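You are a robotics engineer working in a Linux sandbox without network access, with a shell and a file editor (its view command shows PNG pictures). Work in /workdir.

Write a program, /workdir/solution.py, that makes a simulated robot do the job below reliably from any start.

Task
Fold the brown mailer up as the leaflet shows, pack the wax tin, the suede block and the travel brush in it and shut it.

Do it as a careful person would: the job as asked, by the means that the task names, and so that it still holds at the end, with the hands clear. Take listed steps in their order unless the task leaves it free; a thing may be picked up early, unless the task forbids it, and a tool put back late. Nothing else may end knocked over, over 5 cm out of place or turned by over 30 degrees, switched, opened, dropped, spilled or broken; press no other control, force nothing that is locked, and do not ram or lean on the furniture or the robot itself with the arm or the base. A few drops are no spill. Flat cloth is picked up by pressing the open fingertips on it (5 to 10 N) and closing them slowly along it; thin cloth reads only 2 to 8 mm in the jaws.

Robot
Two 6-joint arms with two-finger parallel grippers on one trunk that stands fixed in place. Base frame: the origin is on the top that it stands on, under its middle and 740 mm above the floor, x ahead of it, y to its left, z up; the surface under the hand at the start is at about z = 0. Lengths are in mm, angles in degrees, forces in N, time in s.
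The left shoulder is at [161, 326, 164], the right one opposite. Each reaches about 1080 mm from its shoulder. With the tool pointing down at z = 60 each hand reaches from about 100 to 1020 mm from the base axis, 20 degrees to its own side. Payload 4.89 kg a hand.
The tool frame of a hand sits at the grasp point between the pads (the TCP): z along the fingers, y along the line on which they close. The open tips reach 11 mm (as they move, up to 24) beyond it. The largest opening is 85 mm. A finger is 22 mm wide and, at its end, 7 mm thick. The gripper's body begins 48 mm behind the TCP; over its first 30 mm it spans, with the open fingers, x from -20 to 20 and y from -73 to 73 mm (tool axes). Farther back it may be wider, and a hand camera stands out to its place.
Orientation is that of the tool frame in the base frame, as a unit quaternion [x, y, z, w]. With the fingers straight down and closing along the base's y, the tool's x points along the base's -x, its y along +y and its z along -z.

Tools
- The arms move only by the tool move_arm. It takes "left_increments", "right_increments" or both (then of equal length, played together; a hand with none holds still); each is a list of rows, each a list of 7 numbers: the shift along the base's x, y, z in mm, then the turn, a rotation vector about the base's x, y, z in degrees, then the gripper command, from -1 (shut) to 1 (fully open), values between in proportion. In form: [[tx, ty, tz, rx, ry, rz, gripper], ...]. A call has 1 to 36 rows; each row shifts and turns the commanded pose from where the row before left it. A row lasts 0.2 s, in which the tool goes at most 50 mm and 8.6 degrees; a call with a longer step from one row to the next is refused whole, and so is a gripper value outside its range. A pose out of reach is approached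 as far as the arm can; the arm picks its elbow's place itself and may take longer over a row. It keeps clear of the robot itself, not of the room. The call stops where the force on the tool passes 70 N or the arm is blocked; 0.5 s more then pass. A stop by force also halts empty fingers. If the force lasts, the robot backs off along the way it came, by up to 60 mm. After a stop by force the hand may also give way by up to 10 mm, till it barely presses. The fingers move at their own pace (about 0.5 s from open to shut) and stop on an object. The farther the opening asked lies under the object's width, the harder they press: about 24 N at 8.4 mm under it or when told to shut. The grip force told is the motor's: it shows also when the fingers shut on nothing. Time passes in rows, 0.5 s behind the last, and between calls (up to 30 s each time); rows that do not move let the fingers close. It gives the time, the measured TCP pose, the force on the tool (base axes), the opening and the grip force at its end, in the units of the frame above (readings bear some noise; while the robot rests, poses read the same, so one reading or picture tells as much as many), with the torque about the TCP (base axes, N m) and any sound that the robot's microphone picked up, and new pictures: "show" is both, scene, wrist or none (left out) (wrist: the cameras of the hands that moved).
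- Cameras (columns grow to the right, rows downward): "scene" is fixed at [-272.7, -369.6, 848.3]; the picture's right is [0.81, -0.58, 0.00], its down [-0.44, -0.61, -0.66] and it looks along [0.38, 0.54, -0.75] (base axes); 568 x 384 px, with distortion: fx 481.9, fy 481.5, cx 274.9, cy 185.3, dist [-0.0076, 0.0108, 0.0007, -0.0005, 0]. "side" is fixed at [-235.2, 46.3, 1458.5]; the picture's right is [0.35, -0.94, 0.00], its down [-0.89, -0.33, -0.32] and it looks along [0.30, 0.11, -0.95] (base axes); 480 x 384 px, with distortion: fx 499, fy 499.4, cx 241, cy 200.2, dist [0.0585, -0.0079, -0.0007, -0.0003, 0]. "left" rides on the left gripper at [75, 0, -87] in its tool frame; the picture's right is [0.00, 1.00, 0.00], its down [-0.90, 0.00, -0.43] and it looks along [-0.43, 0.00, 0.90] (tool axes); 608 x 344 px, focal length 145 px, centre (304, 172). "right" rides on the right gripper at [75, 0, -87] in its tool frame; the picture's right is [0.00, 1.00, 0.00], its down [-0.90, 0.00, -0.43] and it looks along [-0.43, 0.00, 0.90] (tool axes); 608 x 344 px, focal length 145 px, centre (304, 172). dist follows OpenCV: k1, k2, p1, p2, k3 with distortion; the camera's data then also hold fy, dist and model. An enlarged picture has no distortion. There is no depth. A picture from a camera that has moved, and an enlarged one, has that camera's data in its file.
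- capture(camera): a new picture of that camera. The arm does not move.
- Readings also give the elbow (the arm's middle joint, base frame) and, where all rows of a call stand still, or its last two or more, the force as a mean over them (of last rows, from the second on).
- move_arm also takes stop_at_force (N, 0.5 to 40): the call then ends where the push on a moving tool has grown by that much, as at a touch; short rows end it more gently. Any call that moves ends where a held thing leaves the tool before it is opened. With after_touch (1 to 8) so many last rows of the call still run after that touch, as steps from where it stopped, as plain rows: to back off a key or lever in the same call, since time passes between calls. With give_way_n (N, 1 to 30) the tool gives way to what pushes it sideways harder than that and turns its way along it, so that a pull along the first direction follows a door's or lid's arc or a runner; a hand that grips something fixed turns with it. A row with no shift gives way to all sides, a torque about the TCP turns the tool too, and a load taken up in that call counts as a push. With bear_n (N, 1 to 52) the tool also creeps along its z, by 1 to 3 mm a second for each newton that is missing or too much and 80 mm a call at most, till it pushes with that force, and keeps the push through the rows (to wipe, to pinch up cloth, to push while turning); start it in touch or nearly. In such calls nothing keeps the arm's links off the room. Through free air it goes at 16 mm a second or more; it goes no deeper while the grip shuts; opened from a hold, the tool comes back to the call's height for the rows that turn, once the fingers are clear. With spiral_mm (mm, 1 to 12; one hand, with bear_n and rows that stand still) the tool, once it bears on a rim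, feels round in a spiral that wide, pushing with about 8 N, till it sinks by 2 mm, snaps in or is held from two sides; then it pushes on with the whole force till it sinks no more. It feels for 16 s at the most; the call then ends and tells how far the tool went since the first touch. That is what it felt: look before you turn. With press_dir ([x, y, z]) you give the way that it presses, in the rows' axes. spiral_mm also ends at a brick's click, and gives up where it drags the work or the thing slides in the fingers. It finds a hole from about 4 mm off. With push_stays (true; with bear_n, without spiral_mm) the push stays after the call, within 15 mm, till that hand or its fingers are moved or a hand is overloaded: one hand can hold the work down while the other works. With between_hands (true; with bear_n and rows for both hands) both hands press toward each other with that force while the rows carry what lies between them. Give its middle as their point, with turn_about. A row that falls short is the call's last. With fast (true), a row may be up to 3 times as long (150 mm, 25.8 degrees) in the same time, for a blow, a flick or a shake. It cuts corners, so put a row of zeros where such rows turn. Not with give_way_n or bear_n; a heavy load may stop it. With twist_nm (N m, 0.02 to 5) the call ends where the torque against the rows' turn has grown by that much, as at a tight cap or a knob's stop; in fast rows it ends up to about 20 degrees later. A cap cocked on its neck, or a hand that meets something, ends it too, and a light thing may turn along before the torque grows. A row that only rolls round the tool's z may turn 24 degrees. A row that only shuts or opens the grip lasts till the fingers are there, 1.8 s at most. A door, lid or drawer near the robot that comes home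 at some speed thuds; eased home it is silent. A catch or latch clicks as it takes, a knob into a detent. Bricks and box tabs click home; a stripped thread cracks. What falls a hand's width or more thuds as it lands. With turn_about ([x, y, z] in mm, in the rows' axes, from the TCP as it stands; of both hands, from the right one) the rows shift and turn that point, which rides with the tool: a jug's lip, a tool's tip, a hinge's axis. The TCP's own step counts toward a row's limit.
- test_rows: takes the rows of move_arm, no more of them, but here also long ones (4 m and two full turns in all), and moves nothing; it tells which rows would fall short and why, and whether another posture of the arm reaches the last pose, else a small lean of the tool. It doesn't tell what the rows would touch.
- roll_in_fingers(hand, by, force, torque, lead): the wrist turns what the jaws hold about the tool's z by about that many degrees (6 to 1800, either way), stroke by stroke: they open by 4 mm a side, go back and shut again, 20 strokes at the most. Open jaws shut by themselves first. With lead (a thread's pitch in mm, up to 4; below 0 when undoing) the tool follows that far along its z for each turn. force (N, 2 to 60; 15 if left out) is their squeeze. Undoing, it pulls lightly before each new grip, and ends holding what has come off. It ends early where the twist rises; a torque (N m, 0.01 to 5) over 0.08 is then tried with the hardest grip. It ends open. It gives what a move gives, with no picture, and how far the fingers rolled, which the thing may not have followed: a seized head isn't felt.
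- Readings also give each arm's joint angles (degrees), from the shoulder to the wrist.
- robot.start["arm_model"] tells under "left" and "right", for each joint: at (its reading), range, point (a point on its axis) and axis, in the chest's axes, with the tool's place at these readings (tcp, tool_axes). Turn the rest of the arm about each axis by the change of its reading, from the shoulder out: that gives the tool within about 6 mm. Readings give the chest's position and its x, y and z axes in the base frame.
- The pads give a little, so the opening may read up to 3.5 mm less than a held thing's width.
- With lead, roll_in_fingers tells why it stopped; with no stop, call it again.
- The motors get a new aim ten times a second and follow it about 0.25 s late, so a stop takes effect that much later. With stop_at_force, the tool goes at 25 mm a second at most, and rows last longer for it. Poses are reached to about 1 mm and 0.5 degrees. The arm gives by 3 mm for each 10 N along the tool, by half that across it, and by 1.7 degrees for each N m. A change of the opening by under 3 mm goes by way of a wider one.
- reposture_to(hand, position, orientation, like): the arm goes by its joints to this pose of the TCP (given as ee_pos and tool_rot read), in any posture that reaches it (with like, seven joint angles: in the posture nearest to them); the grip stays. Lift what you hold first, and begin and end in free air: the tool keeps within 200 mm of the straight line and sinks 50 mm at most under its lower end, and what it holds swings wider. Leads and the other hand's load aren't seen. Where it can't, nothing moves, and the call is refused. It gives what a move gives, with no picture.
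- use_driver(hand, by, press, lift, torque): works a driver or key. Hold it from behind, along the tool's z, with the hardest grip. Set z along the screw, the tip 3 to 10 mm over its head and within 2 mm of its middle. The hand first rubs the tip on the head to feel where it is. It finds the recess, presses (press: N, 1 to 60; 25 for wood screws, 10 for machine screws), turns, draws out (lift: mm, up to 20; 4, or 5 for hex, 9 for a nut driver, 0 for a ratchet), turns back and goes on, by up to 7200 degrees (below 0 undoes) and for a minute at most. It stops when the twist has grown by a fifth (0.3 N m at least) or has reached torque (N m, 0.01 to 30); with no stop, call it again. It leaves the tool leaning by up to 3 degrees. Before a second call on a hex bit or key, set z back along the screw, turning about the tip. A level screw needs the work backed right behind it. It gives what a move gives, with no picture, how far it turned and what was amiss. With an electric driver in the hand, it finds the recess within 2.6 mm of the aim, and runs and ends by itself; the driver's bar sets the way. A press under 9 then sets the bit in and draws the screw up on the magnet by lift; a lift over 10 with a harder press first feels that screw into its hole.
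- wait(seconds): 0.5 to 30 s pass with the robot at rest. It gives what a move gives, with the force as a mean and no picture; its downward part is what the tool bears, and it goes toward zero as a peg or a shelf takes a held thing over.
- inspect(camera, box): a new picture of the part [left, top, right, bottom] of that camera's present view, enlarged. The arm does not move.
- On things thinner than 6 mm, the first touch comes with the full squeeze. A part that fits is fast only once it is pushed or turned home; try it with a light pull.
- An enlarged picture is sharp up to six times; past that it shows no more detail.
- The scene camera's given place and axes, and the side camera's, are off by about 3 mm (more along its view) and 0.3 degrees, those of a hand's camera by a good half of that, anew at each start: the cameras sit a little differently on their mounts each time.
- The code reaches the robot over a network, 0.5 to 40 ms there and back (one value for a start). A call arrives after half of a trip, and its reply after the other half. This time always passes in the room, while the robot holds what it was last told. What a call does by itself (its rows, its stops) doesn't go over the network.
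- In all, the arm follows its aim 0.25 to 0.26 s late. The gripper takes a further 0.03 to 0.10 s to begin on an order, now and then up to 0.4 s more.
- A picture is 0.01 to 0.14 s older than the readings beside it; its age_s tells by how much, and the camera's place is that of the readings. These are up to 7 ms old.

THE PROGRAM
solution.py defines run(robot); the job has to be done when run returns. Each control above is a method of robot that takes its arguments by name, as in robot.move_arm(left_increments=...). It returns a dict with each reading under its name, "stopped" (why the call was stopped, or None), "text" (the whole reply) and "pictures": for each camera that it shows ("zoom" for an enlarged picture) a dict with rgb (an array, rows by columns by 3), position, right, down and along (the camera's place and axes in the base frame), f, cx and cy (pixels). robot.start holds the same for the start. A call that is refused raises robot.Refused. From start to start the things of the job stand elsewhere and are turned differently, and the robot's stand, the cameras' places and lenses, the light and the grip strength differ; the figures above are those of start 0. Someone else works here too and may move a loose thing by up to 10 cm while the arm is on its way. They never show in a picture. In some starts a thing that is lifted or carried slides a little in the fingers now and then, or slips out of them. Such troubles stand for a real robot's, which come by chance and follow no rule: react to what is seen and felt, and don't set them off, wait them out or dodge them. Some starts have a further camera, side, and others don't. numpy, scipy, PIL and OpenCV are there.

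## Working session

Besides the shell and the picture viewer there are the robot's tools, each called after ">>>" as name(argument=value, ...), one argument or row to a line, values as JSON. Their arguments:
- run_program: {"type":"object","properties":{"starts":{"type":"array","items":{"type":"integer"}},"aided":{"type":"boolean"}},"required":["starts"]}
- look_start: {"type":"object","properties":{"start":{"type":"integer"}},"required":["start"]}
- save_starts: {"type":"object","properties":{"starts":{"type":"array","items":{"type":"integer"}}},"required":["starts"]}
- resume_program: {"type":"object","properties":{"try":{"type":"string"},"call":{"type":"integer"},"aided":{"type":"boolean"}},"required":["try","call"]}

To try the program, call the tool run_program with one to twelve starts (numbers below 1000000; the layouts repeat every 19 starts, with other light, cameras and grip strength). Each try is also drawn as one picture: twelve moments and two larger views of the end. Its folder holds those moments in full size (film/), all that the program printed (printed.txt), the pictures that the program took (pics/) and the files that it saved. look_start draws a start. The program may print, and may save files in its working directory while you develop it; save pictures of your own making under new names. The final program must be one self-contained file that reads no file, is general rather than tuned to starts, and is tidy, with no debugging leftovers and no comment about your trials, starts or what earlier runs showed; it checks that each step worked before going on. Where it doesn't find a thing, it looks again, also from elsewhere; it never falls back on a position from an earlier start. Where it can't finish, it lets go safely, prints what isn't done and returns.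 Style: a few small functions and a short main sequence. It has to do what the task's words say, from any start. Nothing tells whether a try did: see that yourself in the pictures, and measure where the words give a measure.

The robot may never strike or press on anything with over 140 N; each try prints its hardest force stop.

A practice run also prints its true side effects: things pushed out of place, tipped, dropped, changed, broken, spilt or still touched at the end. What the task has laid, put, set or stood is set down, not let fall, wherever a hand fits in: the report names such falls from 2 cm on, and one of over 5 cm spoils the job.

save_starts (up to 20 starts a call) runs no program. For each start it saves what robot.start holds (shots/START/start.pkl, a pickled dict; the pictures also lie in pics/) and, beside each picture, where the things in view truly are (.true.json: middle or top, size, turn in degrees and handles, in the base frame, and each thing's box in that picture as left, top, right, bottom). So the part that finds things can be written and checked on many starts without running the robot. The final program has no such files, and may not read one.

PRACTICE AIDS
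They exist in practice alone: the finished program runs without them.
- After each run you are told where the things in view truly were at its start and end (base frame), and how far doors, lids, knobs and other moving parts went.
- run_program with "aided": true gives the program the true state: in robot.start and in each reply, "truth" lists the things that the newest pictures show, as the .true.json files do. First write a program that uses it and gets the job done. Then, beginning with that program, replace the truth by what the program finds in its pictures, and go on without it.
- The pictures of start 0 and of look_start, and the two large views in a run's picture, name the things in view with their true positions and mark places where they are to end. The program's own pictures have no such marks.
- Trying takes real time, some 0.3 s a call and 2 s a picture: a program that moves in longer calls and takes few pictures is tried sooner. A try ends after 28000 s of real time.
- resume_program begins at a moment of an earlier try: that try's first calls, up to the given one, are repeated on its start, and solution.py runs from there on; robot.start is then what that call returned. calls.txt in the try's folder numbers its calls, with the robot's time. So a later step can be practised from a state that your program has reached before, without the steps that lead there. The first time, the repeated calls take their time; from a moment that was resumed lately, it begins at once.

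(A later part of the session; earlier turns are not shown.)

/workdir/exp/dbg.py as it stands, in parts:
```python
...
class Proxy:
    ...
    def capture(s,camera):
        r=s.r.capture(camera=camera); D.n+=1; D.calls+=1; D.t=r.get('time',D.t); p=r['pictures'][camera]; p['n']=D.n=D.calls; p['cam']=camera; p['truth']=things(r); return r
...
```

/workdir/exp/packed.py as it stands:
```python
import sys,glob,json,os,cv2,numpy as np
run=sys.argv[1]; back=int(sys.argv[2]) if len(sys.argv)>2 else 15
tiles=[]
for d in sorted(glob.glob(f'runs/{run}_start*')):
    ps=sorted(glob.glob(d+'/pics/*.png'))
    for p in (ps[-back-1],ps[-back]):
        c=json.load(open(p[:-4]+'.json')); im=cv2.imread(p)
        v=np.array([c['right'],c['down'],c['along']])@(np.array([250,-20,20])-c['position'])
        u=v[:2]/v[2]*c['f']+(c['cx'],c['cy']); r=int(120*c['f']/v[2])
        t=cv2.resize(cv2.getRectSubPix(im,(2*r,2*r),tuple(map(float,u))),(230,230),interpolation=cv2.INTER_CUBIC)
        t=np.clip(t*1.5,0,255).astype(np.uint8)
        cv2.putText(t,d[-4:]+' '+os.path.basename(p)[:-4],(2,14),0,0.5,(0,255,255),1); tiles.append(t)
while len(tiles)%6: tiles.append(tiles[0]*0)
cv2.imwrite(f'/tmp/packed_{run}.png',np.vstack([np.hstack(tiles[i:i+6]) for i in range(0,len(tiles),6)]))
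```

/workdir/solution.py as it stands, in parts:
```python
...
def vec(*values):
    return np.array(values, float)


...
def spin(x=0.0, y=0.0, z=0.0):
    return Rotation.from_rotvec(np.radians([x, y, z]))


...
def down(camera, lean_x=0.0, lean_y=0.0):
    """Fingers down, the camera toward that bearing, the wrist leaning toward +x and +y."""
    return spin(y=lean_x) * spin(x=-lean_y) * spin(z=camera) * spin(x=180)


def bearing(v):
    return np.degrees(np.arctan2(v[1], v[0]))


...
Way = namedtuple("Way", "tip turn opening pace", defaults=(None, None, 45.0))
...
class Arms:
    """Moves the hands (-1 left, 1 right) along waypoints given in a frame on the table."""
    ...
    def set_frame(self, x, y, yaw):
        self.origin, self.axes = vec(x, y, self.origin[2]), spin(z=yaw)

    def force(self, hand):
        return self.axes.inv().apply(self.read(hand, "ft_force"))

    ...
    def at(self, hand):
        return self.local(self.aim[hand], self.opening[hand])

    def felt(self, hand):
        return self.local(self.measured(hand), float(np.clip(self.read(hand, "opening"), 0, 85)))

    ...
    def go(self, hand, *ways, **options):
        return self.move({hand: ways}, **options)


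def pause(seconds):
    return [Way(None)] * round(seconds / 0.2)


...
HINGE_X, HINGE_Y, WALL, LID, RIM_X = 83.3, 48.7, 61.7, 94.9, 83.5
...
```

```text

start 2030: the program ran to its end; ended at 767 s after 398 calls; force stops 0; side effects: none; picture: runs/069_start2030/film.png
truly, at the start (base frame, mm): brown mailer middle [39.0, -176.0, 1.0], turned 107.0 degrees; wax tin middle [5.0, 141.0, 9.0], turned 75.0 degrees; brown mailer inside top [35.0, -177.0, 2.0], turned 107.0 degrees; suede block middle [179.0, -364.0, 8.0], turned -18.0 degrees; travel brush middle [118.0, 247.0, 11.0], turned -10.0 degrees
truly, at the end (base frame, mm): brown mailer middle [217.0, -11.0, 1.0], turned -92.0 degrees; wax tin middle [204.0, -37.0, 11.0], turned -169.0 degrees; brown mailer inside top [221.0, -11.0, 2.0], turned -92.0 degrees; travel brush middle [221.0, 21.0, 13.0], turned 178.0 degrees; brown mailer right wall top middle [214.0, -95.0, 63.0], turned to 84.6 degrees (shut 90.0, open 0.0); brown mailer left wall top middle [219.0, 73.0, 63.0], turned to 85.8 degrees (shut 90.0, open 0.0); brown mailer right back ear middle [242.0, -96.0, 31.0], turned to 89.4 degrees (shut 90.0, open 0.0); brown mailer left back ear middle [247.0, 72.0, 31.0], turned to 89.4 degrees (shut 90.0, open 0.0); brown mailer left lid wing middle [221.0, 65.0, 38.0], turned to 92.4 degrees (shut 90.0, open 0.0); brown mailer right lid wing middle [217.0, -87.0, 38.0], turned to 94.3 degrees (shut 90.0, open 0.0); brown mailer right outer wall middle [214.0, -97.0, 32.0], turned to 89.6 degrees (shut 90.0, open 0.0); brown mailer left outer wall middle [219.0, 75.0, 32.0], turned to 89.6 degrees (shut 90.0, open 0.0); brown mailer right inner wall middle [214.0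, -92.0, 33.0], turned to 94.7 degrees (shut 90.0, open 0.0); brown mailer left inner wall middle [219.0, 70.0, 33.0], turned to 93.5 degrees (shut 90.0, open 0.0); brown mailer right front ear middle [186.0, -94.0, 31.0], turned to 89.4 degrees (shut 90.0, open 0.0); brown mailer left front ear middle [190.0, 73.0, 31.0], turned to 89.4 degrees (shut 90.0, open 0.0)
truly, parts that move: brown mailer front wall turns from 90 (shut) to 0 (open) degrees: 0 at the start, 0 to 149.4 on the way, 87.9 at the end; brown mailer left front ear turns from 90 (shut) to 0 (open) degrees: -0 at the start, -27.7 to 90.1 on the way, 89.4 at the end; brown mailer right front ear turns from 90 (shut) to 0 (open) degrees: -0 at the start, -27.7 to 93.8 on the way, 89.4 at the end; brown mailer left outer wall turns from 90 (shut) to 0 (open) degrees: -0 at the start, -0.1 to 90.4 on the way, 89.6 at the end; brown mailer left wall top turns from 90 (shut) to 0 (open) degrees: -0 at the start, -0 to 88.8 on the way, 85.8 at the end; brown mailer left inner wall turns from 90 (shut) to 0 (open) degrees: -0 at the start, -0 to 126.8 on the way, 93.5 at the end; brown mailer right outer wall turns from 90 (shut) to 0 (open) degrees: -0 at the start, -0 to 90.4 on the way, 89.6 at the end; brown mailer right inner wall turns from 90 (shut) to 0 (open) degrees: -0 at the start, -0.1 to 124.8 on the way, 94.7 at the end
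The mailer is folded, packed and shut.

start 2044: the program ran to its end; ended at 696 s after 370 calls; force stops 0; side effects: none; picture: runs/069_start2044/film.png
truly, at the start (base frame, mm): brown mailer middle [222.0, -91.0, 1.0], turned 87.0 degrees; wax tin middle [122.0, 287.0, 9.0], turned 106.0 degrees; brown mailer inside top [218.0, -90.0, 2.0], turned 87.0 degrees; suede block middle [248.0, -439.0, 8.0], turned 70.0 degrees; travel brush middle [22.0, 124.0, 11.0], turned 173.0 degrees; brown mailer right front ear middle [305.0, 10.0, 1.0], turned to -0.0 degrees (shut 90.0, open 0.0)
truly, at the end (base frame, mm): brown mailer middle [241.0, -20.0, 1.0], turned -90.0 degrees; wax tin middle [231.0, -50.0, 11.0], turned 113.0 degrees; brown mailer inside top [245.0, -20.0, 2.0], turned -90.0 degrees; suede block middle [272.0, -35.0, 10.0], turned 89.0 degrees; travel brush middle [246.0, 13.0, 13.0], turned 0.0 degrees; brown mailer left wall top middle [242.0, 64.0, 63.0], turned to 85.1 degrees (shut 90.0, open 0.0); brown mailer right wall top middle [240.0, -103.0, 63.0], turned to 85.1 degrees (shut 90.0, open 0.0); brown mailer left back ear middle [269.0, 64.0, 31.0], turned to 89.4 degrees (shut 90.0, open 0.0); brown mailer right back ear middle [268.0, -103.0, 31.0], turned to 89.4 degrees (shut 90.0, open 0.0); brown mailer left lid wing middle [244.0, 57.0, 39.0], turned to 92.6 degrees (shut 90.0, open 0.0); brown mailer right lid wing middle [243.0, -96.0, 39.0], turned to 92.2 degrees (shut 90.0, open 0.0); brown mailer left outer wall middle [242.0, 66.0, 32.0], turned to 89.6 degrees (shut 90.0, open 0.0); brown mailer left inner wall middle [242.0, 61.0, 33.0], turned to 94.2 degrees (shut 90.0, open 0.0);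 brown mailer right outer wall middle [240.0, -106.0, 32.0], turned to 89.6 degrees (shut 90.0, open 0.0); brown mailer right inner wall middle [240.0, -100.0, 33.0], turned to 94.2 degrees (shut 90.0, open 0.0); brown mailer left front ear middle [213.0, 64.0, 31.0], turned to 89.4 degrees (shut 90.0, open 0.0)
truly, parts that move: brown mailer right front ear turns from 90 (shut) to 0 (open) degrees: -0 at the start, -26.8 to 95.1 on the way, 89.4 at the end; brown mailer left front ear turns from 90 (shut) to 0 (open) degrees: -0 at the start, -26.8 to 93 on the way, 89.4 at the end; brown mailer front wall turns from 90 (shut) to 0 (open) degrees: -0 at the start, -0 to 148.9 on the way, 87.8 at the end; brown mailer right inner wall turns from 90 (shut) to 0 (open) degrees: -0 at the start, -0.4 to 125.9 on the way, 94.2 at the end; brown mailer left outer wall turns from 90 (shut) to 0 (open) degrees: -0 at the start, -0 to 90.4 on the way, 89.6 at the end; brown mailer right wall top turns from 90 (shut) to 0 (open) degrees: -0 at the start, -0 to 88.4 on the way, 85.1 at the end; brown mailer left wall top turns from 90 (shut) to 0 (open) degrees: -0 at the start, -0 to 88 on the way, 85.1 at the end; brown mailer right outer wall turns from 90 (shut) to 0 (open) degrees: -0 at the start, -0 to 90.4 on the way, 89.6 at the end
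The mailer is folded, packed and shut.

start 2046: the program ran to its end; ended at 597 s after 315 calls; force stops 0; side effects: none; picture: runs/069_start2046/film.png
truly, at the start (base frame, mm): brown mailer middle [153.0, -58.0, 1.0], turned -120.0 degrees; wax tin middle [310.0, -226.0, 11.0], turned 14.0 degrees; brown mailer inside top [156.0, -60.0, 2.0], turned -120.0 degrees; suede block middle [115.0, 152.0, 8.0], turned -87.0 degrees; travel brush middle [112.0, -213.0, 13.0], turned 33.0 degrees; brown mailer left lid wing middle [340.0, -51.0, 1.0], turned to 0.0 degrees (shut 90.0, open 0.0); brown mailer left back ear middle [273.0, -7.0, 1.0], turned to 0.0 degrees (shut 90.0, open 0.0); brown mailer tuck flap middle [354.0, -176.0, 1.0], turned to -0.0 degrees (shut 90.0, open 0.0); brown mailer lid middle [289.0, -138.0, 1.0], turned to -0.0 degrees (shut 90.0, open 0.0); brown mailer left inner wall middle [245.0, 100.0, 1.0], turned to -0.0 degrees (shut 90.0, open 0.0); brown mailer left wall top middle [229.0, 72.0, 1.0], turned to -0.0 degrees (shut 90.0, open 0.0); brown mailer back wall middle [222.0, -98.0, 1.0], turned to -0.0 degrees (shut 90.0, open 0.0); brown mailer left outer wall middle [212.0, 43.0, 1.0], turned to -0.0 degrees (shut 90.0, open 0.0); brown mailer right lid wing middle [239.0, -225.0, 1.0], turned to 0.0 degrees (shut 90.0, open 0.0); brown mailer left front ear middle [139.0, 71.0, 1.0], turned to -0.0 degrees (shut 90.0, open 0.0); mailer leaflet middle [416.0, 379.0, 133.0], turned -85.0 degrees
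truly, at the end (base frame, mm): brown mailer middle [254.0, -20.0, 1.0], turned -94.0 degrees; brown mailer inside top [258.0, -20.0, 2.0], turned -94.0 degrees; suede block middle [284.0, -40.0, 10.0], turned 85.0 degrees; travel brush middle [261.0, 10.0, 13.0], turned 175.0 degrees; brown mailer left wall top middle [260.0, 64.0, 63.0], turned to 85.2 degrees (shut 90.0, open 0.0); brown mailer right wall top middle [248.0, -103.0, 63.0], turned to 83.8 degrees (shut 90.0, open 0.0); brown mailer left back ear middle [287.0, 62.0, 30.0], turned to 89.4 degrees (shut 90.0, open 0.0); brown mailer left lid wing middle [261.0, 56.0, 38.0], turned to 92.6 degrees (shut 90.0, open 0.0); brown mailer right back ear middle [275.0, -105.0, 30.0], turned to 89.4 degrees (shut 90.0, open 0.0); brown mailer left outer wall middle [260.0, 66.0, 32.0], turned to 89.6 degrees (shut 90.0, open 0.0); brown mailer left inner wall middle [259.0, 61.0, 33.0], turned to 94.2 degrees (shut 90.0, open 0.0); brown mailer right lid wing middle [251.0, -96.0, 38.0], turned to 93.7 degrees (shut 90.0, open 0.0); brown mailer right outer wall middle [248.0, -106.0, 32.0], turned to 89.6 degrees (shut 90.0, open 0.0); brown mailer right inner wall middle [248.0, -101.0, 33.0], turned to 95.5 degrees (shut 90.0, open 0.0); brown mailer left front ear middle [231.0, 66.0, 31.0], turned to 89.4 degrees (shut 90.0, open 0.0); brown mailer right front ear middle [219.0, -101.0, 31.0], turned to 89.4 degrees (shut 90.0, open 0.0)
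truly, parts that move: brown mailer left lid wing turns from 90 (shut) to 0 (open) degrees: 0 at the start, 0 to 172 on the way, 92.6 at the end; brown mailer left back ear turns from 90 (shut) to 0 (open) degrees: 0 at the start, -27.7 to 149.3 on the way, 89.4 at the end; brown mailer tuck flap turns from 90 (shut) to 0 (open) degrees: -0 at the start, -0 to 112.3 on the way, 86.4 at the end; brown mailer lid turns from 90 (shut) to 0 (open) degrees: -0 at the start, -75.2 to 93 on the way, 93 at the end; brown mailer left inner wall turns from 90 (shut) to 0 (open) degrees: -0 at the start, -0.3 to 126.6 on the way, 94.2 at the end; brown mailer left wall top turns from 90 (shut) to 0 (open) degrees: -0 at the start, -0 to 88.5 on the way, 85.2 at the end; brown mailer back wall turns from 90 (shut) to 0 (open) degrees: -0 at the start, -0.1 to 150.2 on the way, 89.5 at the end; brown mailer left outer wall turns from 90 (shut) to 0 (open) degrees: -0 at the start, -0 to 90.4 on the way, 89.6 at the end
The mailer is folded, packed and shut.

start 2047: the program ran to its end; ended at 734 s after 391 calls; force stops 0; side effects: none; picture: runs/069_start2047/film.png
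truly, at the start (base frame, mm): brown mailer middle [154.0, -6.0, 1.0], turned 109.0 degrees; wax tin middle [117.0, 281.0, 9.0], turned -142.0 degrees; brown mailer inside top [150.0, -7.0, 2.0], turned 109.0 degrees; suede block middle [189.0, -296.0, 8.0], turned 42.0 degrees; travel brush middle [212.0, 389.0, 11.0], turned 12.0 degrees; brown mailer left front ear middle [261.0, -80.0, 1.0], turned to -0.0 degrees (shut 90.0, open 0.0); brown mailer front wall middle [229.0, 19.0, 1.0], turned to 0.0 degrees (shut 90.0, open 0.0)
truly, at the end (base frame, mm): brown mailer middle [250.0, -19.0, 1.0], turned -88.0 degrees; wax tin middle [238.0, -48.0, 11.0], turned -158.0 degrees; brown mailer inside top [254.0, -18.0, 2.0], turned -88.0 degrees; suede block middle [278.0, -35.0, 10.0], turned -88.0 degrees; travel brush middle [252.0, 9.0, 13.0], turned 2.0 degrees; brown mailer left wall top middle [248.0, 65.0, 63.0], turned to 86.3 degrees (shut 90.0, open 0.0); brown mailer right wall top middle [253.0, -102.0, 63.0], turned to 92.9 degrees (shut 90.0, open 0.0); brown mailer left back ear middle [276.0, 66.0, 31.0], turned to 89.4 degrees (shut 90.0, open 0.0); brown mailer left lid wing middle [252.0, 58.0, 38.0], turned to 93.5 degrees (shut 90.0, open 0.0); brown mailer right back ear middle [282.0, -101.0, 31.0], turned to 89.4 degrees (shut 90.0, open 0.0); brown mailer left outer wall middle [248.0, 67.0, 32.0], turned to 89.5 degrees (shut 90.0, open 0.0); brown mailer left inner wall middle [248.0, 62.0, 33.0], turned to 93.0 degrees (shut 90.0, open 0.0); brown mailer right lid wing middle [257.0, -95.0, 38.0], turned to 93.1 degrees (shut 90.0, open 0.0); brown mailer right outer wall middle [253.0, -105.0, 32.0], turned to 89.5 degrees (shut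 90.0, open 0.0); brown mailer right inner wall middle [253.0, -99.0, 33.0], turned to 86.4 degrees (shut 90.0, open 0.0); brown mailer left front ear middle [219.0, 64.0, 31.0], turned to 89.4 degrees (shut 90.0, open 0.0)
truly, parts that move: brown mailer left front ear turns from 90 (shut) to 0 (open) degrees: -0 at the start, -24.9 to 93.4 on the way, 89.4 at the end; brown mailer front wall turns from 90 (shut) to 0 (open) degrees: 0 at the start, 0 to 148.2 on the way, 87.2 at the end; brown mailer left inner wall turns from 90 (shut) to 0 (open) degrees: -0 at the start, -0 to 125 on the way, 93 at the end; brown mailer left wall top turns from 90 (shut) to 0 (open) degrees: -0 at the start, -0 to 88.7 on the way, 86.3 at the end; brown mailer right front ear turns from 90 (shut) to 0 (open) degrees: -0 at the start, -24.9 to 95.2 on the way, 89.4 at the end; brown mailer left outer wall turns from 90 (shut) to 0 (open) degrees: -0 at the start, -0.1 to 90.4 on the way, 89.5 at the end; brown mailer right outer wall turns from 90 (shut) to 0 (open) degrees: -0 at the start, -0 to 90.5 on the way, 89.5 at the end; brown mailer left back ear turns from 90 (shut) to 0 (open) degrees: 0 at the start, -23.5 to 146.3 on the way, 89.4 at the end
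The mailer is folded, packed and shut.

start 2048: the program ran to its end; ended at 742 s after 384 calls; force stops 0; side effects: none; picture: runs/069_start2048/film.png
truly, at the start (base frame, mm): brown mailer middle [102.0, -136.0, 1.0], turned 89.0 degrees; wax tin middle [225.0, 109.0, 9.0], turned -31.0 degrees; brown mailer inside top [98.0, -136.0, 2.0], turned 89.0 degrees; suede block middle [264.0, -401.0, 8.0], turned -141.0 degrees; travel brush middle [34.0, 151.0, 11.0], turned -175.0 degrees
truly, at the end (base frame, mm): brown mailer middle [255.0, -18.0, 1.0], turned -91.0 degrees; wax tin middle [242.0, -43.0, 11.0], turned 101.0 degrees; brown mailer inside top [259.0, -18.0, 2.0], turned -91.0 degrees; suede block middle [286.0, -34.0, 10.0], turned -90.0 degrees; travel brush middle [261.0, 12.0, 13.0], turned 0.0 degrees; brown mailer right wall top middle [254.0, -102.0, 63.0], turned to 86.4 degrees (shut 90.0, open 0.0); brown mailer left wall top middle [256.0, 65.0, 63.0], turned to 87.8 degrees (shut 90.0, open 0.0); brown mailer right back ear middle [282.0, -102.0, 30.0], turned to 89.4 degrees (shut 90.0, open 0.0); brown mailer right lid wing middle [256.0, -95.0, 38.0], turned to 92.7 degrees (shut 90.0, open 0.0); brown mailer left back ear middle [284.0, 65.0, 30.0], turned to 89.4 degrees (shut 90.0, open 0.0); brown mailer left lid wing middle [258.0, 58.0, 38.0], turned to 92.9 degrees (shut 90.0, open 0.0); brown mailer right outer wall middle [254.0, -104.0, 32.0], turned to 89.6 degrees (shut 90.0, open 0.0); brown mailer right inner wall middle [254.0, -99.0, 33.0], turned to 92.9 degrees (shut 90.0, open 0.0); brown mailer left outer wall middle [256.0, 68.0, 32.0], turned to 89.6 degrees (shut 90.0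, open 0.0); brown mailer left inner wall middle [256.0, 63.0, 33.0], turned to 91.5 degrees (shut 90.0, open 0.0); brown mailer right front ear middle [226.0, -102.0, 31.0], turned to 89.4 degrees (shut 90.0, open 0.0)
truly, parts that move: brown mailer front wall turns from 90 (shut) to 0 (open) degrees: 0 at the start, 0 to 149.2 on the way, 87.6 at the end; brown mailer left front ear turns from 90 (shut) to 0 (open) degrees: -0 at the start, -27.7 to 92.3 on the way, 89.4 at the end; brown mailer right front ear turns from 90 (shut) to 0 (open) degrees: -0 at the start, -27.7 to 94.4 on the way, 89.4 at the end; brown mailer right inner wall turns from 90 (shut) to 0 (open) degrees: -0 at the start, -0.1 to 125.5 on the way, 92.9 at the end; brown mailer left outer wall turns from 90 (shut) to 0 (open) degrees: -0 at the start, -0 to 90.4 on the way, 89.6 at the end; brown mailer right outer wall turns from 90 (shut) to 0 (open) degrees: -0 at the start, -0 to 90.4 on the way, 89.6 at the end; brown mailer right wall top turns from 90 (shut) to 0 (open) degrees: -0 at the start, -0 to 89 on the way, 86.4 at the end; brown mailer left wall top turns from 90 (shut) to 0 (open) degrees: -0 at the start, -0 to 90.1 on the way, 87.8 at the end
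The mailer is folded, packed and shut.

start 2049: the program ran to its end; ended at 755 s after 400 calls; force stops 0; side effects: none; picture: runs/069_start2049/film.png
truly, at the start (base frame, mm): brown mailer middle [39.0, -176.0, 1.0], turned 107.0 degrees; wax tin middle [5.0, 141.0, 9.0], turned 75.0 degrees; brown mailer inside top [35.0, -177.0, 2.0], turned 107.0 degrees; suede block middle [179.0, -364.0, 8.0], turned -18.0 degrees; travel brush middle [118.0, 247.0, 11.0], turned -10.0 degrees
truly, at the end (base frame, mm): brown mailer middle [220.0, -4.0, 1.0], turned -90.0 degrees; wax tin middle [203.0, -33.0, 11.0], turned -168.0 degrees; brown mailer inside top [224.0, -4.0, 2.0], turned -90.0 degrees; suede block middle [248.0, -17.0, 10.0], turned 90.0 degrees; travel brush middle [222.0, 28.0, 13.0], turned -179.0 degrees; brown mailer right wall top middle [220.0, -88.0, 63.0], turned to 83.0 degrees (shut 90.0, open 0.0); brown mailer left wall top middle [219.0, 79.0, 63.0], turned to 85.2 degrees (shut 90.0, open 0.0); brown mailer left back ear middle [247.0, 79.0, 31.0], turned to 89.4 degrees (shut 90.0, open 0.0); brown mailer right lid wing middle [223.0, -81.0, 38.0], turned to 92.6 degrees (shut 90.0, open 0.0); brown mailer left lid wing middle [222.0, 72.0, 38.0], turned to 93.1 degrees (shut 90.0, open 0.0); brown mailer right outer wall middle [220.0, -90.0, 32.0], turned to 89.6 degrees (shut 90.0, open 0.0); brown mailer right inner wall middle [220.0, -85.0, 33.0], turned to 96.3 degrees (shut 90.0, open 0.0); brown mailer left outer wall middle [219.0, 82.0, 32.0], turned to 89.6 degrees (shut 90.0, open 0.0); brown mailer left inner wall middle [219.0, 76.0, 33.0], turned to 94.1 degrees (shut 90.0, open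 0.0); brown mailer right front ear middle [192.0, -88.0, 31.0], turned to 89.4 degrees (shut 90.0, open 0.0); brown mailer left front ear middle [190.0, 79.0, 31.0], turned to 89.4 degrees (shut 90.0, open 0.0)
truly, parts that move: brown mailer front wall turns from 90 (shut) to 0 (open) degrees: 0 at the start, 0 to 148.2 on the way, 87.6 at the end; brown mailer left front ear turns from 90 (shut) to 0 (open) degrees: -0 at the start, -24.9 to 89.9 on the way, 89.4 at the end; brown mailer right front ear turns from 90 (shut) to 0 (open) degrees: -0 at the start, -24.9 to 95.7 on the way, 89.4 at the end; brown mailer left outer wall turns from 90 (shut) to 0 (open) degrees: -0 at the start, -0 to 90.4 on the way, 89.6 at the end; brown mailer left wall top turns from 90 (shut) to 0 (open) degrees: -0 at the start, -0 to 88.1 on the way, 85.2 at the end; brown mailer left inner wall turns from 90 (shut) to 0 (open) degrees: -0 at the start, -0.3 to 124.6 on the way, 94.1 at the end; brown mailer right outer wall turns from 90 (shut) to 0 (open) degrees: -0 at the start, -0 to 90.4 on the way, 89.6 at the end; brown mailer right inner wall turns from 90 (shut) to 0 (open) degrees: -0 at the start, -0.3 to 125.6 on the way, 96.3 at the end
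The mailer is folded, packed and shut.
```

```bash
cd /workdir; python3 exp/packed.py 069 1 && cp /tmp/packed_069.png /tmp/end_069.png && python3 exp/packed.py 069 5 && cp /tmp/packed_069.png /tmp/shut_069.png; python3 exp/packed.py 069; cat src/e_close.py; ls runs/069_start2025/pics | grep png | tail -24 | tr '\n' ' '
```

```text
# ---- Shutting the lid ----

def grip_side(arms, hand):
    """Takes the double side wall between the jaws, which also squares the box to the hand."""
    turn = down(-90, 0, -15)
    arms.go(hand, Way(vec(hand * 130, -30, 130), down(-90), 36), Way(vec(hand * RIM_X, -30, 100), turn))
    arms.trust_reading(hand)
    arms.go(hand, Way(vec(hand * RIM_X, -14, 40), turn, pace=20), Way(None, opening=0), *pause(0.4))


def fold_wing(arms, eyes, hand):
    """Pushes a lid wing forward from behind, sweeps it over, and pinches it flat on the lid."""
    def way(x, y, z, opening, swivel, pace=14, lean=36, tilt=14):
        turn = spin(x=-tilt) * spin(z=hand * swivel) * down(outward(hand), hand * lean)
        return Way(vec(hand * x, y, z) + turn.apply([0, -hand * opening / 2, 0]), turn, opening, pace)

    slope = min(44, eyes.shape["back"] + eyes.shape["lid"])
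    y, z = vec(HINGE_Y, 0) + WALL * unit(eyes.shape["back"]) + 72.5 * unit(slope) + 21.5 * unit(slope - 90)
    arms.go(hand, way(165, 30, 150, 0, 0, 45, 20, 0))
    grip_side(arms, -hand)
    arms.go(hand, way(165, 50, 135, 0, 0, 45, 20, 0), way(165, y + 2, z + 4, 0, 0, 45, 25, 0), way(118, y, z, 0, 0, 30, 36, 5), *pause(0.4))
    arms.go(hand, way(118, 90, 104, 10, 0), way(116, 46, 110, 50, 20), *pause(0.4), way(106, 27, 112, 54, 35), way(88, 19, 113, 54, 35),
            way(66, 23, 113, 54, 35), way(56, 42, 112, 56, 32), *pause(0.4))
    arms.go(hand, way(54, 54, 110, 30, 15, 6, 42), way(56, 60, 108, 2, 0, 4, 42), *pause(1))
    arms.go(hand, way(56, 42, 112, 60, 20, 8), way(95, 36, 125, 70, 20), way(150, 30, 160, 50, 0, 40, 20, 0))
    arms.move({hand: [lookout(hand)], -hand: [Way(None, opening=30), *pause(0.6), along(arms.at(-hand), -60, opening=30), Way(vec(-160 * hand, -20, 170)), lookout(-hand)]})


def lid_point(rise, tuck, distance):
    """Side view of a point past the tuck's crease, with the lid open by rise."""
    return vec(HINGE_Y + 4, WALL + 1) + LID * unit(180 - rise) + distance * unit(180 - rise + tuck)


def swing_lid(arms, eyes):
    """The left hand pushes the lid over the box; the right one holds the side wall until the wing comes."""
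    def way(rise, pace=16):
        return Way(vec(0, *lid_point(rise, 46, 22) + 9 * unit(120 - rise)), down(-90), 0, pace)

    grip_side(arms, 1)
    arms.go(-1, Way(vec(-60, 60, 235), down(-90), 0), Way(vec(0, 150, 215)), way(146, 30), *pause(0.4), *(way(rise) for rise in (130, 115, 100, 88)))
    arms.go(1, Way(None, opening=30), Way(vec(RIM_X, -40, 85)), Way(vec(170, -20, 110)))
    arms.go(-1, *(way(rise) for rise in (75, 60, 45, 30, 14)), *pause(1.4), way(30), way(50), way(65), Way(vec(-60, -60, 215)), lookout(-1))


def back_up(arms):
    """Stands the right fingers behind the top of the back wall."""
    turn = down(0, 16, 38)
    arms.go(1, Way(vec(arms.at(1).tip[0], 100, 110), turn, 0), Way(vec(0, 100, 75)), Way(vec(0, 75, 48)))
    arms.trust_reading(1)
    arms.go(1, Way(vec(-4, HINGE_Y + 9, 48), turn, pace=5))


def finger_edge(y, z, lean, pace=10, higher=39):
    """The waypoint that brings the back of the shut fingers to y and z, so far above their tips: by default at their step."""
    turn = down(-90, 0, lean)
    return Way(vec(0, y, z) + turn.apply([FINGER, 0, higher]), turn, 0, pace)


def crease_tuck(arms, eyes):
    """Catches the tuck flap's edge in the step above the fingertips, and bends it well past square."""
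    if arms.at(1).tip[2] > 60:
        back_up(arms)
        eyes.follow()
    arms.go(-1, finger_edge(-100, 225, 5, 45), finger_edge(-100, 168, 5, 30), *pause(0.4), finger_edge(-56, 168, 5), finger_edge(-53, 150, 5),
            *pause(0.4), finger_edge(-46, 118, 5), finger_edge(-31, 106, 0), *pause(3.4))
    arms.go(-1, finger_edge(-60, 112, 0), finger_edge(-95, 125, 0, 16), finger_edge(-95, 245, 0, 45), lookout(-1))


def tuck_in(arms):
    """Drags the tuck flap back by its face and down behind the front wall, through the thumb notch."""
    face = lambda rise, tuck, lean, pace=10: finger_edge(*lid_point(rise, tuck, 33), lean, pace, 0)
    arms.go(-1, finger_edge(-95, 215, 0, 45), face(80, 58, -8, 30))
    arms.trust_reading(-1)
    arms.go(-1, face(60, 64, -8), face(50, 72, -8), face(46, 84, -8), *pause(0.4), face(46, 100, -8), face(44, 114, -2), *pause(0.4),
            face(34, 114, 4), face(25, 108, 8), finger_edge(-33, 103, 12, 6), finger_edge(-35, 102, 18, 3))


def shut_lid(arms, eyes):
    """The left hand leads the tuck flap in; the right one takes the lid over from it and presses it home.
    The left one ends before the box, where its camera would see a flap that has stayed outside."""
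    top = lambda y, z, pace: Way(vec(25, y, z), down(0, 16, 38), 0, pace)
    if arms.at(1).tip[2] > 60:
        back_up(arms)
    tuck_in(arms)
    arms.go(1, Way(arms.at(1).tip + [0, 5, 0], pace=2), top(64, 85, 15), top(12, 104, 20), top(10, 90, 6), top(10, 84, 3))
    arms.go(-1, finger_edge(-50, 106, 18, 6), finger_edge(-85, 125, 0, 20))
    arms.go(1, top(4, 76, 4), top(-10, 68, 4), *pause(8))
    resisted = arms.force(1)[2] > 12
    arms.go(1, top(-10, 76, 2), top(20, 110, 30))
    arms.move({1: [above(arms.at(1), 50), lookout(1)], -1: [Way(vec(-30, -90, 150))]})
    if resisted:
        raise GivenUp("something in the box keeps the lid from going down")


def square_up(arms, eyes):
    """Presses the shut lid level and nudges the front wall upright against it."""
    front = lambda y, z, pace: Way(vec(-12, y, z), down(-90), 0, pace)
    back_up(arms)
    arms.go(-1, front(-34, 84, 45))
    arms.trust_reading(-1)
    arms.go(-1, front(-34, WALL + 0.5, 4), stop_at_force=15)
    arms.go(-1, *pause(1), front(-34, 85, 10), front(-85, 85, 45), front(-85, 44, 25), front(-60, 44, 5), *pause(4), front(-80, 44, 10), front(-80, 150, 45))
    arms.go(1, Way(vec(0, 80, 60), pace=10), Way(vec(60, 100, 150)))
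    arms.move({h: [lookout(h)] for h in HANDS})
353_left.png 355_left.png 364_left.png 365_right.png 367_left.png 369_left.png 378_left.png 379_right.png 382_left.png 383_right.png 392_left.png 393_right.png 403_left.png 404_right.png 411_left.png 412_right.png 415_left.png 416_right.png 420_left.png 421_right.png 431_left.png 432_right.png 441_left.png 442_right.png 
```

View /tmp/packed_069.png

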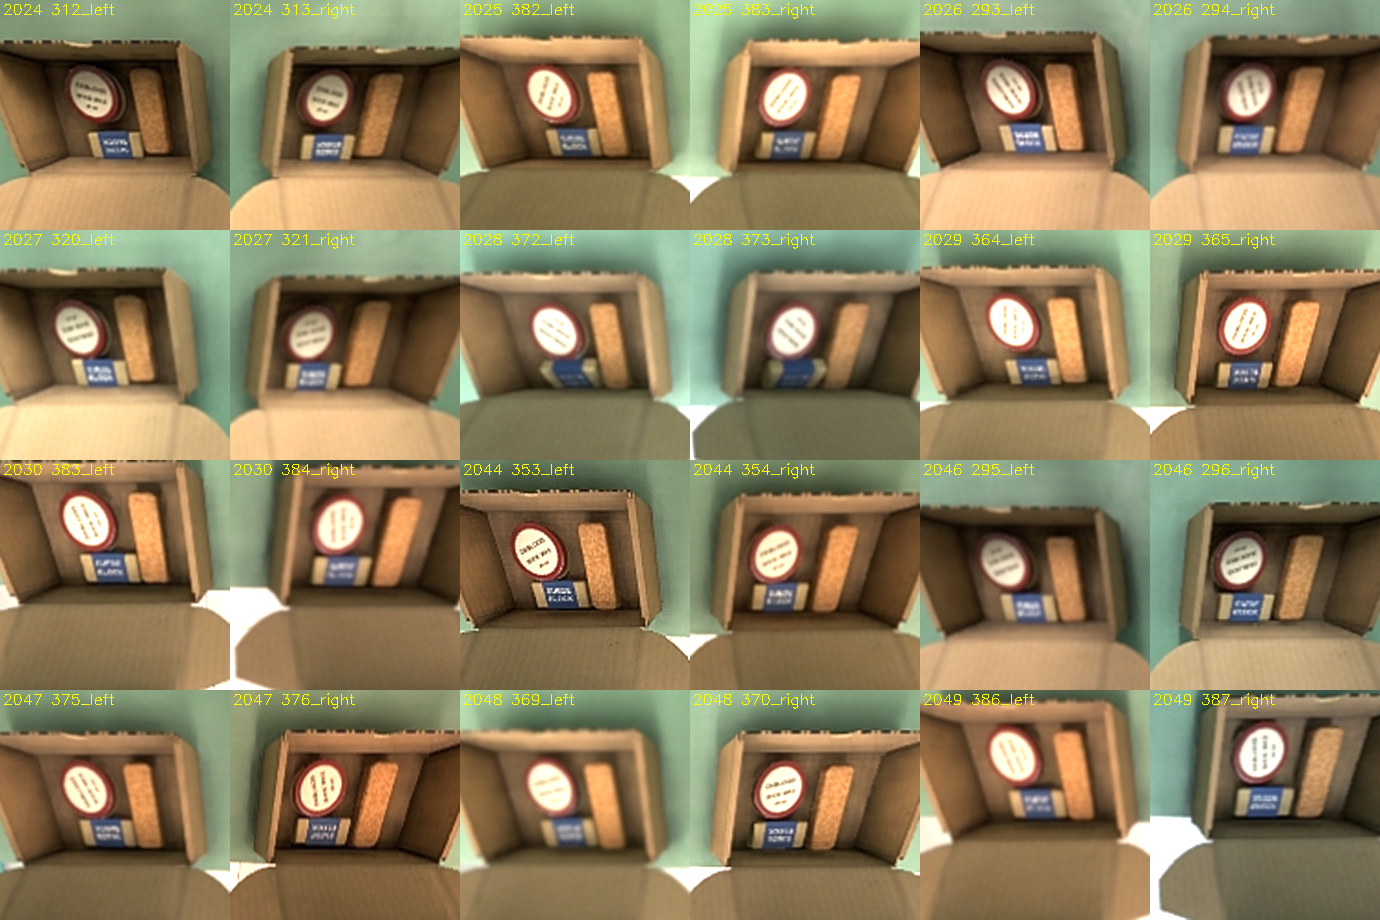

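View /tmp/end_069.png

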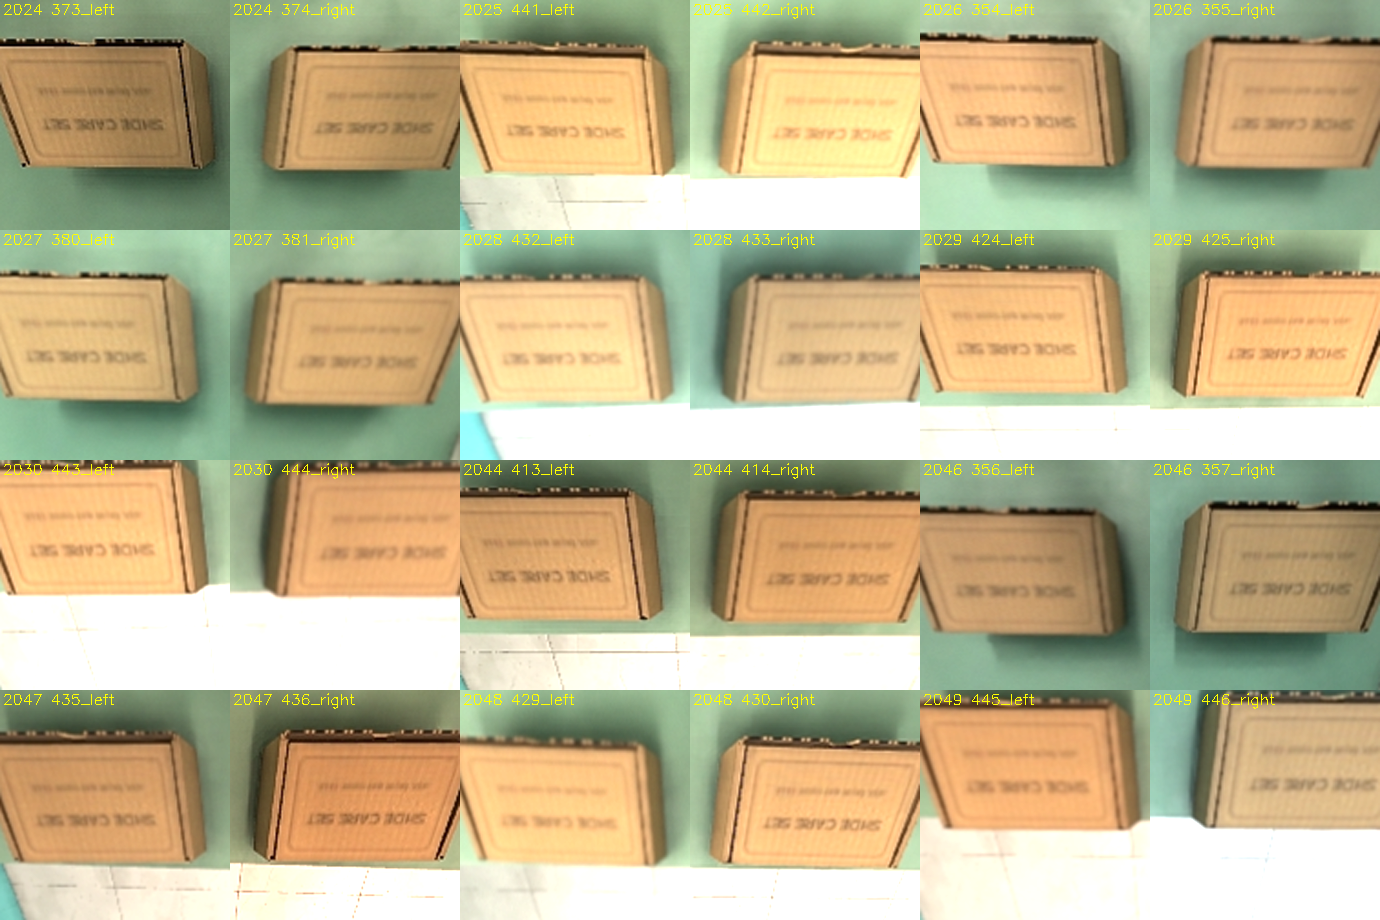

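View /workdir/runs/069_start2025/film.png

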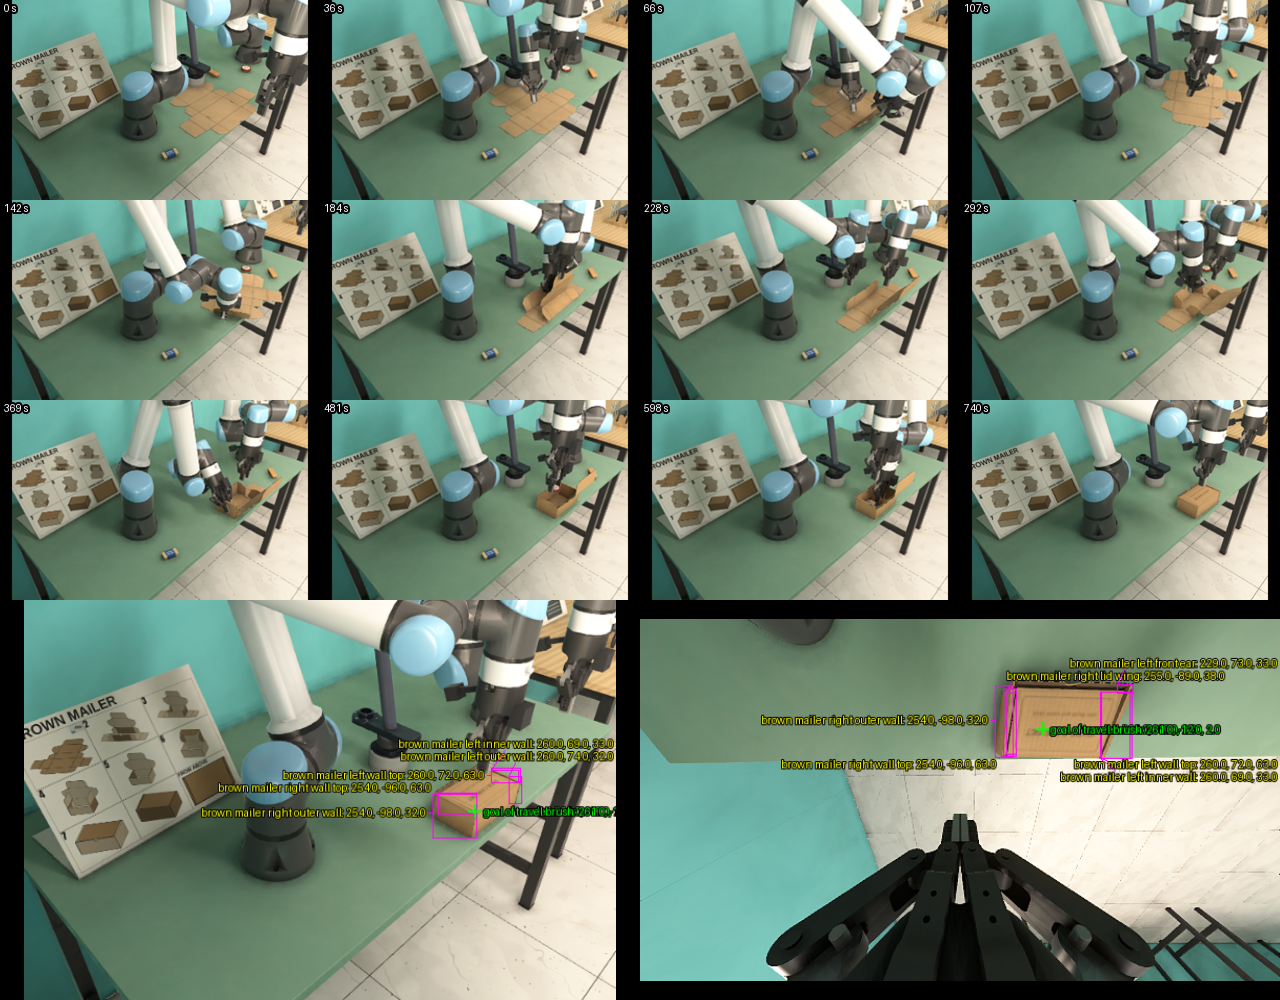

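```bash
cd /workdir && tail -16 runs/069_start2025/calls.txt; cat b.sh; ls exp; sed -n 1,80p exp/dbg.py; sed -n '/^class Eyes/,/def survey/p' solution.py | head -120
```

```text
382 709.3 s move_arm
383 712.2 s move_arm
384 714.0 s move_arm
385 717.5 s move_arm
386 717.5 s capture
387 717.5 s capture
388 722.0 s move_arm
389 723.4 s move_arm
390 724.3 s move_arm
391 726.0 s move_arm
392 733.8 s move_arm
393 735.5 s move_arm
394 737.2 s move_arm
395 740.4 s move_arm
396 740.4 s capture
397 740.5 s capture
#!/bin/bash
cd /workdir; cat src/[a-y]_*.py exp/dbg.py "$@" > solution.py; python3 -m py_compile solution.py
chain.py
dbg.py
e1.py
e2.py
e3.py
e4.py
e5.py
e6.py
e7.py
e8.py
e9.py
f1.py
f2.py
f3.py
f4.py
front.py
g1.py
g2.py
g3.py
g4.py
g5.py
h1.py
h2.py
h3.py
inject.py
inject2.py
lib.py
offset.py
oracle.py
packed.py
s1.py
strip.py


# ---- practice logging only ----
import pickle, sys, time as _time, traceback
np.set_printoptions(precision=1, suppress=True, linewidth=200)
NM={'front wall':'front','back wall':'back','lid':'lid','tuck flap':'tuck'}
for _s in('left','right'): NM.update({f'{_s} front ear':f'{_s} front ear',f'{_s} back ear':f'{_s} back ear',f'{_s} lid wing':f'{_s} wing',f'{_s} outer wall':f'{_s} wall',f'{_s} wall top':f'{_s} rim',f'{_s} inner wall':f'{_s} inner'})
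def short(k): return k if ' ' not in k else k[0].upper()+''.join(w[0] for w in k.split()[1:])+('g' if 'wing' in k else '')
class D: T={}; n=0; t=0.; rec=[]; calls=0; fresh={}; arms=None; eyes=None
def log(*a):
    with open('log.txt','a') as f: print(f'{D.t:.0f}',*a,file=f)
def keep(**k):
    with open('rec.pk','ab') as f: pickle.dump(k,f)
def things(r):
    t=r.get('truth') or []
    if isinstance(t,dict): t=t.get('things',t)
    return {x['name']:x for x in t}
def caller(skip=('move','go','<dictcomp>','<listcomp>','<genexpr>','<lambda>','move_arm','rise','picture','capture')):
    f=sys._getframe(2); out=[]
    while f and len(out)<2:
        if f.f_code.co_name not in skip and not f.f_code.co_name.startswith('_'): out.append(f'{f.f_code.co_name}:{f.f_lineno}' if not out else f.f_code.co_name)
        f=f.f_back
    return '<'.join(out)
def true_shape(T,last):
    s=dict(last); P={NM[n[13:]]:t for n,t in T.items() if 'now' in t and n[13:] in NM}
    for n,t in P.items(): s[n]=t['now']
    ys=[];cs=[]
    for n,t in P.items():
        if n in('front','back','lid','tuck') or n.endswith(('wall','rim','inner')): ys.append((bearing(t['axis'])-bearing(PANELS[n][2])-s['yaw']+180)%360-180+s['yaw'])
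    if ys: s['yaw']=np.mean(ys)
    for n,t in P.items():
        if PANELS[n][0]=='floor': cs.append(np.array(t['pivot'][:2])-spin(z=s['yaw']).apply([*PANELS[n][1],0])[:2])
    if 'brown mailer' in T: cs.append(T['brown mailer']['centre'][:2])
    if cs: s['x'],s['y']=np.mean(cs,0)
    return s,P,bool(cs)
class Proxy:
    def __init__(s,r): s.r=r; s.start=r.start; s.Refused=r.Refused
    def capture(s,camera):
        r=s.r.capture(camera=camera); D.n+=1; D.calls+=1; D.t=r.get('time',D.t); p=r['pictures'][camera]; p['n']=D.n=D.calls; p['cam']=camera; p['truth']=things(r); return r
    def move_arm(s,**kw):
        r=s.r.move_arm(**kw); D.t=r['time']; D.calls+=1; A=D.arms; o=f'  c{D.calls} {caller()}'
        for h,nm in HANDS.items():
            F=A.axes.inv().apply(r[nm+'_ft_force']); op=r[nm+'_opening']; mv=nm+'_increments' in kw
            if mv:
                tip=A.local((np.array(r[nm+'_ee_pos']),Rotation.from_quat(r[nm+'_tool_rot'])),np.clip(op,0,85)).tip; e=tip-A.at(h).tip
                o+=f' {nm[0].upper()}{tip.round().astype(int)}'+(f' e{e}' if np.linalg.norm(e)>3 else '')
            if np.linalg.norm(F)>2.5: o+=f' {nm[0]}F{F.round().astype(int)}'
            if mv and 1<op<84: o+=f' o{op:.1f}'
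        if r['stopped']: o+=' STOP '+str(r['stopped'])[:170]
        for line in r['text'].split('\n'):
            if not line.startswith(('left_','right_','chest','time','left joints','right joints','stopped','stops so far','head pan','hardest press')) and line.strip(): o+=' ~'+line[:170]
        log(re.sub(r'\[ +','[',re.sub(r'(?<=\S)  +',' ',o))); return r
def _patch():
    ai,ei,fo,cl,se,fi,fa,si=Arms.__init__,Eyes.__init__,Eyes.follow,Eyes.close_look,Eyes.search,fitted,Failed.__init__,spot_item
    pic=Eyes.picture
    def _ai(s,r): D.arms=s; ai(s,r)
    def _ei(s,a): D.eyes=s; ei(s,a); log('mount',s.mount)
    def _pic(s,h): p=pic(s,h); D.rec=(D.rec+[p])[-8:]; return p
    def slim(ps): return [{k:v for k,v in p.items() if k in('n','cam','truth','position','right','down','along','f','cx','cy')} for p in ps]
    def merged(ps):
        T={}
        for p in ps: T.update(p.get('truth',{}))
        return T
    def _fi(g,d,ps): r=fi(g,d,ps); D.fit.append(f'{(np.abs(r[1])<2.5).sum()}/{len(r[1])}'); return r
    def _fo(s,angles=(),pictures=None):
        before=dict(s.shape); D.fit=[]; t=_time.process_time(); r=fo(s,angles,pictures); t=_time.process_time()-t; ps=pictures or D.rec[-2:]; T=merged(ps); ts,P,has=true_shape(T,r)
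        o=f"SEE {caller()} p{ps[0]['n']} [{r['x']:.0f} {r['y']:.0f} {r['yaw']:.0f}] {'>'.join(D.fit)} {t:.1f}s"
        if has: o+=f" err{vec(*spin(z=-r['yaw']).apply([r['x']-ts['x'],r['y']-ts['y'],0])[:2],r['yaw']-ts['yaw'])}"
        for k in CREASES:
            if k in dict(angles) or (k in P and max(abs(r[k]-ts[k]),abs(s.shape[k]-ts[k]))>8): o+=f" {short(k)}={r[k]:.0f}"+(f"({ts[k]:.0f})" if k in P else '')
        log(o); keep(kind='follow',who=caller(),before=before,angles=dict(angles),pics=slim(ps),seen=dict(r),t=D.t); return r
    def _si(*a,**k): r=si(*a,**k); D.sc.append(r[0]); return r
    def off(name,pose,T):
        if name not in T or pose is None: return ''
        t=T[name]; c=t.get('centre') or t.get('top'); return f" err{vec(*(pose[:2]-c[:2]),0 if name=='wax tin' else wrap(pose[2]-t['yaw'],180))} z{c[2]:.0f}"+(f" tilt{t['tilt']}" if t.get('tilt',0)>3 else '')
    def _cl(s,name,p,near,reach=130,base=0.):
        D.sc=[]; r=cl(s,name,p,near); log(f"LOOK {caller()} p{p['n']} {name} {r} sc{np.round(D.sc,2).tolist()}{off(name,r,p['truth'])}")
        keep(kind='close',name=name,pics=slim([p]),near=near,reach=reach,base=base,got=r,items=dict(s.items),t=D.t); return r
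    def _se(s,name,pictures=None):
        D.sc=[]
class Eyes:
    """Keeps track of the table, the mailer and the items with the cameras on the hands."""

    def __init__(self, arms):
        self.arms, self.items, self.shunned, self.cast = arms, {}, [], {}
        self.mount = {h: mount_error(arms.reading["pictures"][name], *arms.measured(h)) for h, name in HANDS.items()}
        self.shape, self.table, self.recognised = flat(0, 0, 0), None, False

    def picture(self, hand):
        picture = self.arms.robot.capture(camera=HANDS[hand])["pictures"][HANDS[hand]]
        if hand not in self.cast:
            self.cast[hand] = colour_cast(picture)
        return tinted({**picture, "position": picture["position"] + self.mount[hand] @ camera_axes(picture)}, self.cast[hand])

    def overview(self, views):
        pictures, arms = [], self.arms
        for x, y, z, lean in views:
            with suppress(Failed):
                arms.move({h: route(arms, h, arms.from_base(Way(vec(x, -h * y, z), down(180, lean), 0)), 330) for h in HANDS})
            pictures += [self.picture(h) for h in HANDS]
        return pictures

    def seek_blank(self, pictures):
        """Seeks the blank all over the table, and tells whether the pictures show it."""
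        score, pose = spot_blank(pictures)
        if score > 0.6:
            self.shape.update(zip(("x", "y", "yaw"), pose))
            self.follow(pictures=pictures)
        return score > 0.6

    def survey(self):
```

```bash
cd /workdir && cat > exp/sq.py <<'E'

np.set_printoptions(precision=1, suppress=True)
def run(robot):
    arms = Arms(robot)
    w = arms.at(-1); yaw = bearing(w.turn.apply([1,0,0])) + 90
    o = w.tip - spin(z=yaw).apply([-12,-34,84]); arms.set_frame(o[0], o[1], yaw); print('frame', o, yaw)
    def show(tag):
        f = arms.force(-1), arms.force(1), arms.felt(-1).tip, arms.felt(1).tip
        T = {}
        for cam in ('scene',):
            t = robot.capture(camera=cam).get('truth') or []
            if isinstance(t, dict): t = t.get('things', t)
            T.update({x['name']: x for x in t})
        print(tag, *f, T.get('brown mailer', {}).get('centre'), T.get('brown mailer', {}).get('yaw'), {k[13:]: v['now'] for k, v in T.items() if k[13:] in ('front wall','back wall','lid','tuck flap')})
    front = lambda y, z, pace: Way(vec(-12, y, z), down(-90), 0, pace)
    show('start')
    arms.go(-1, front(-34, WALL + 0.5, 4), stop_at_force=15)
    show('pressed')
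    arms.go(-1, *pause(1), front(-34, 85, 10), front(-85, 85, 45), front(-85, 44, 25))
    for y in (-60, -58, -56, -54):
        arms.go(-1, front(y, 44, 5), *pause(4)); show(f'in {y}')
        arms.go(-1, front(-80, 44, 10), *pause(3)); show('  out')
E
cat final_068.py exp/sq.py > solution.py
```

```text
(no output)
```

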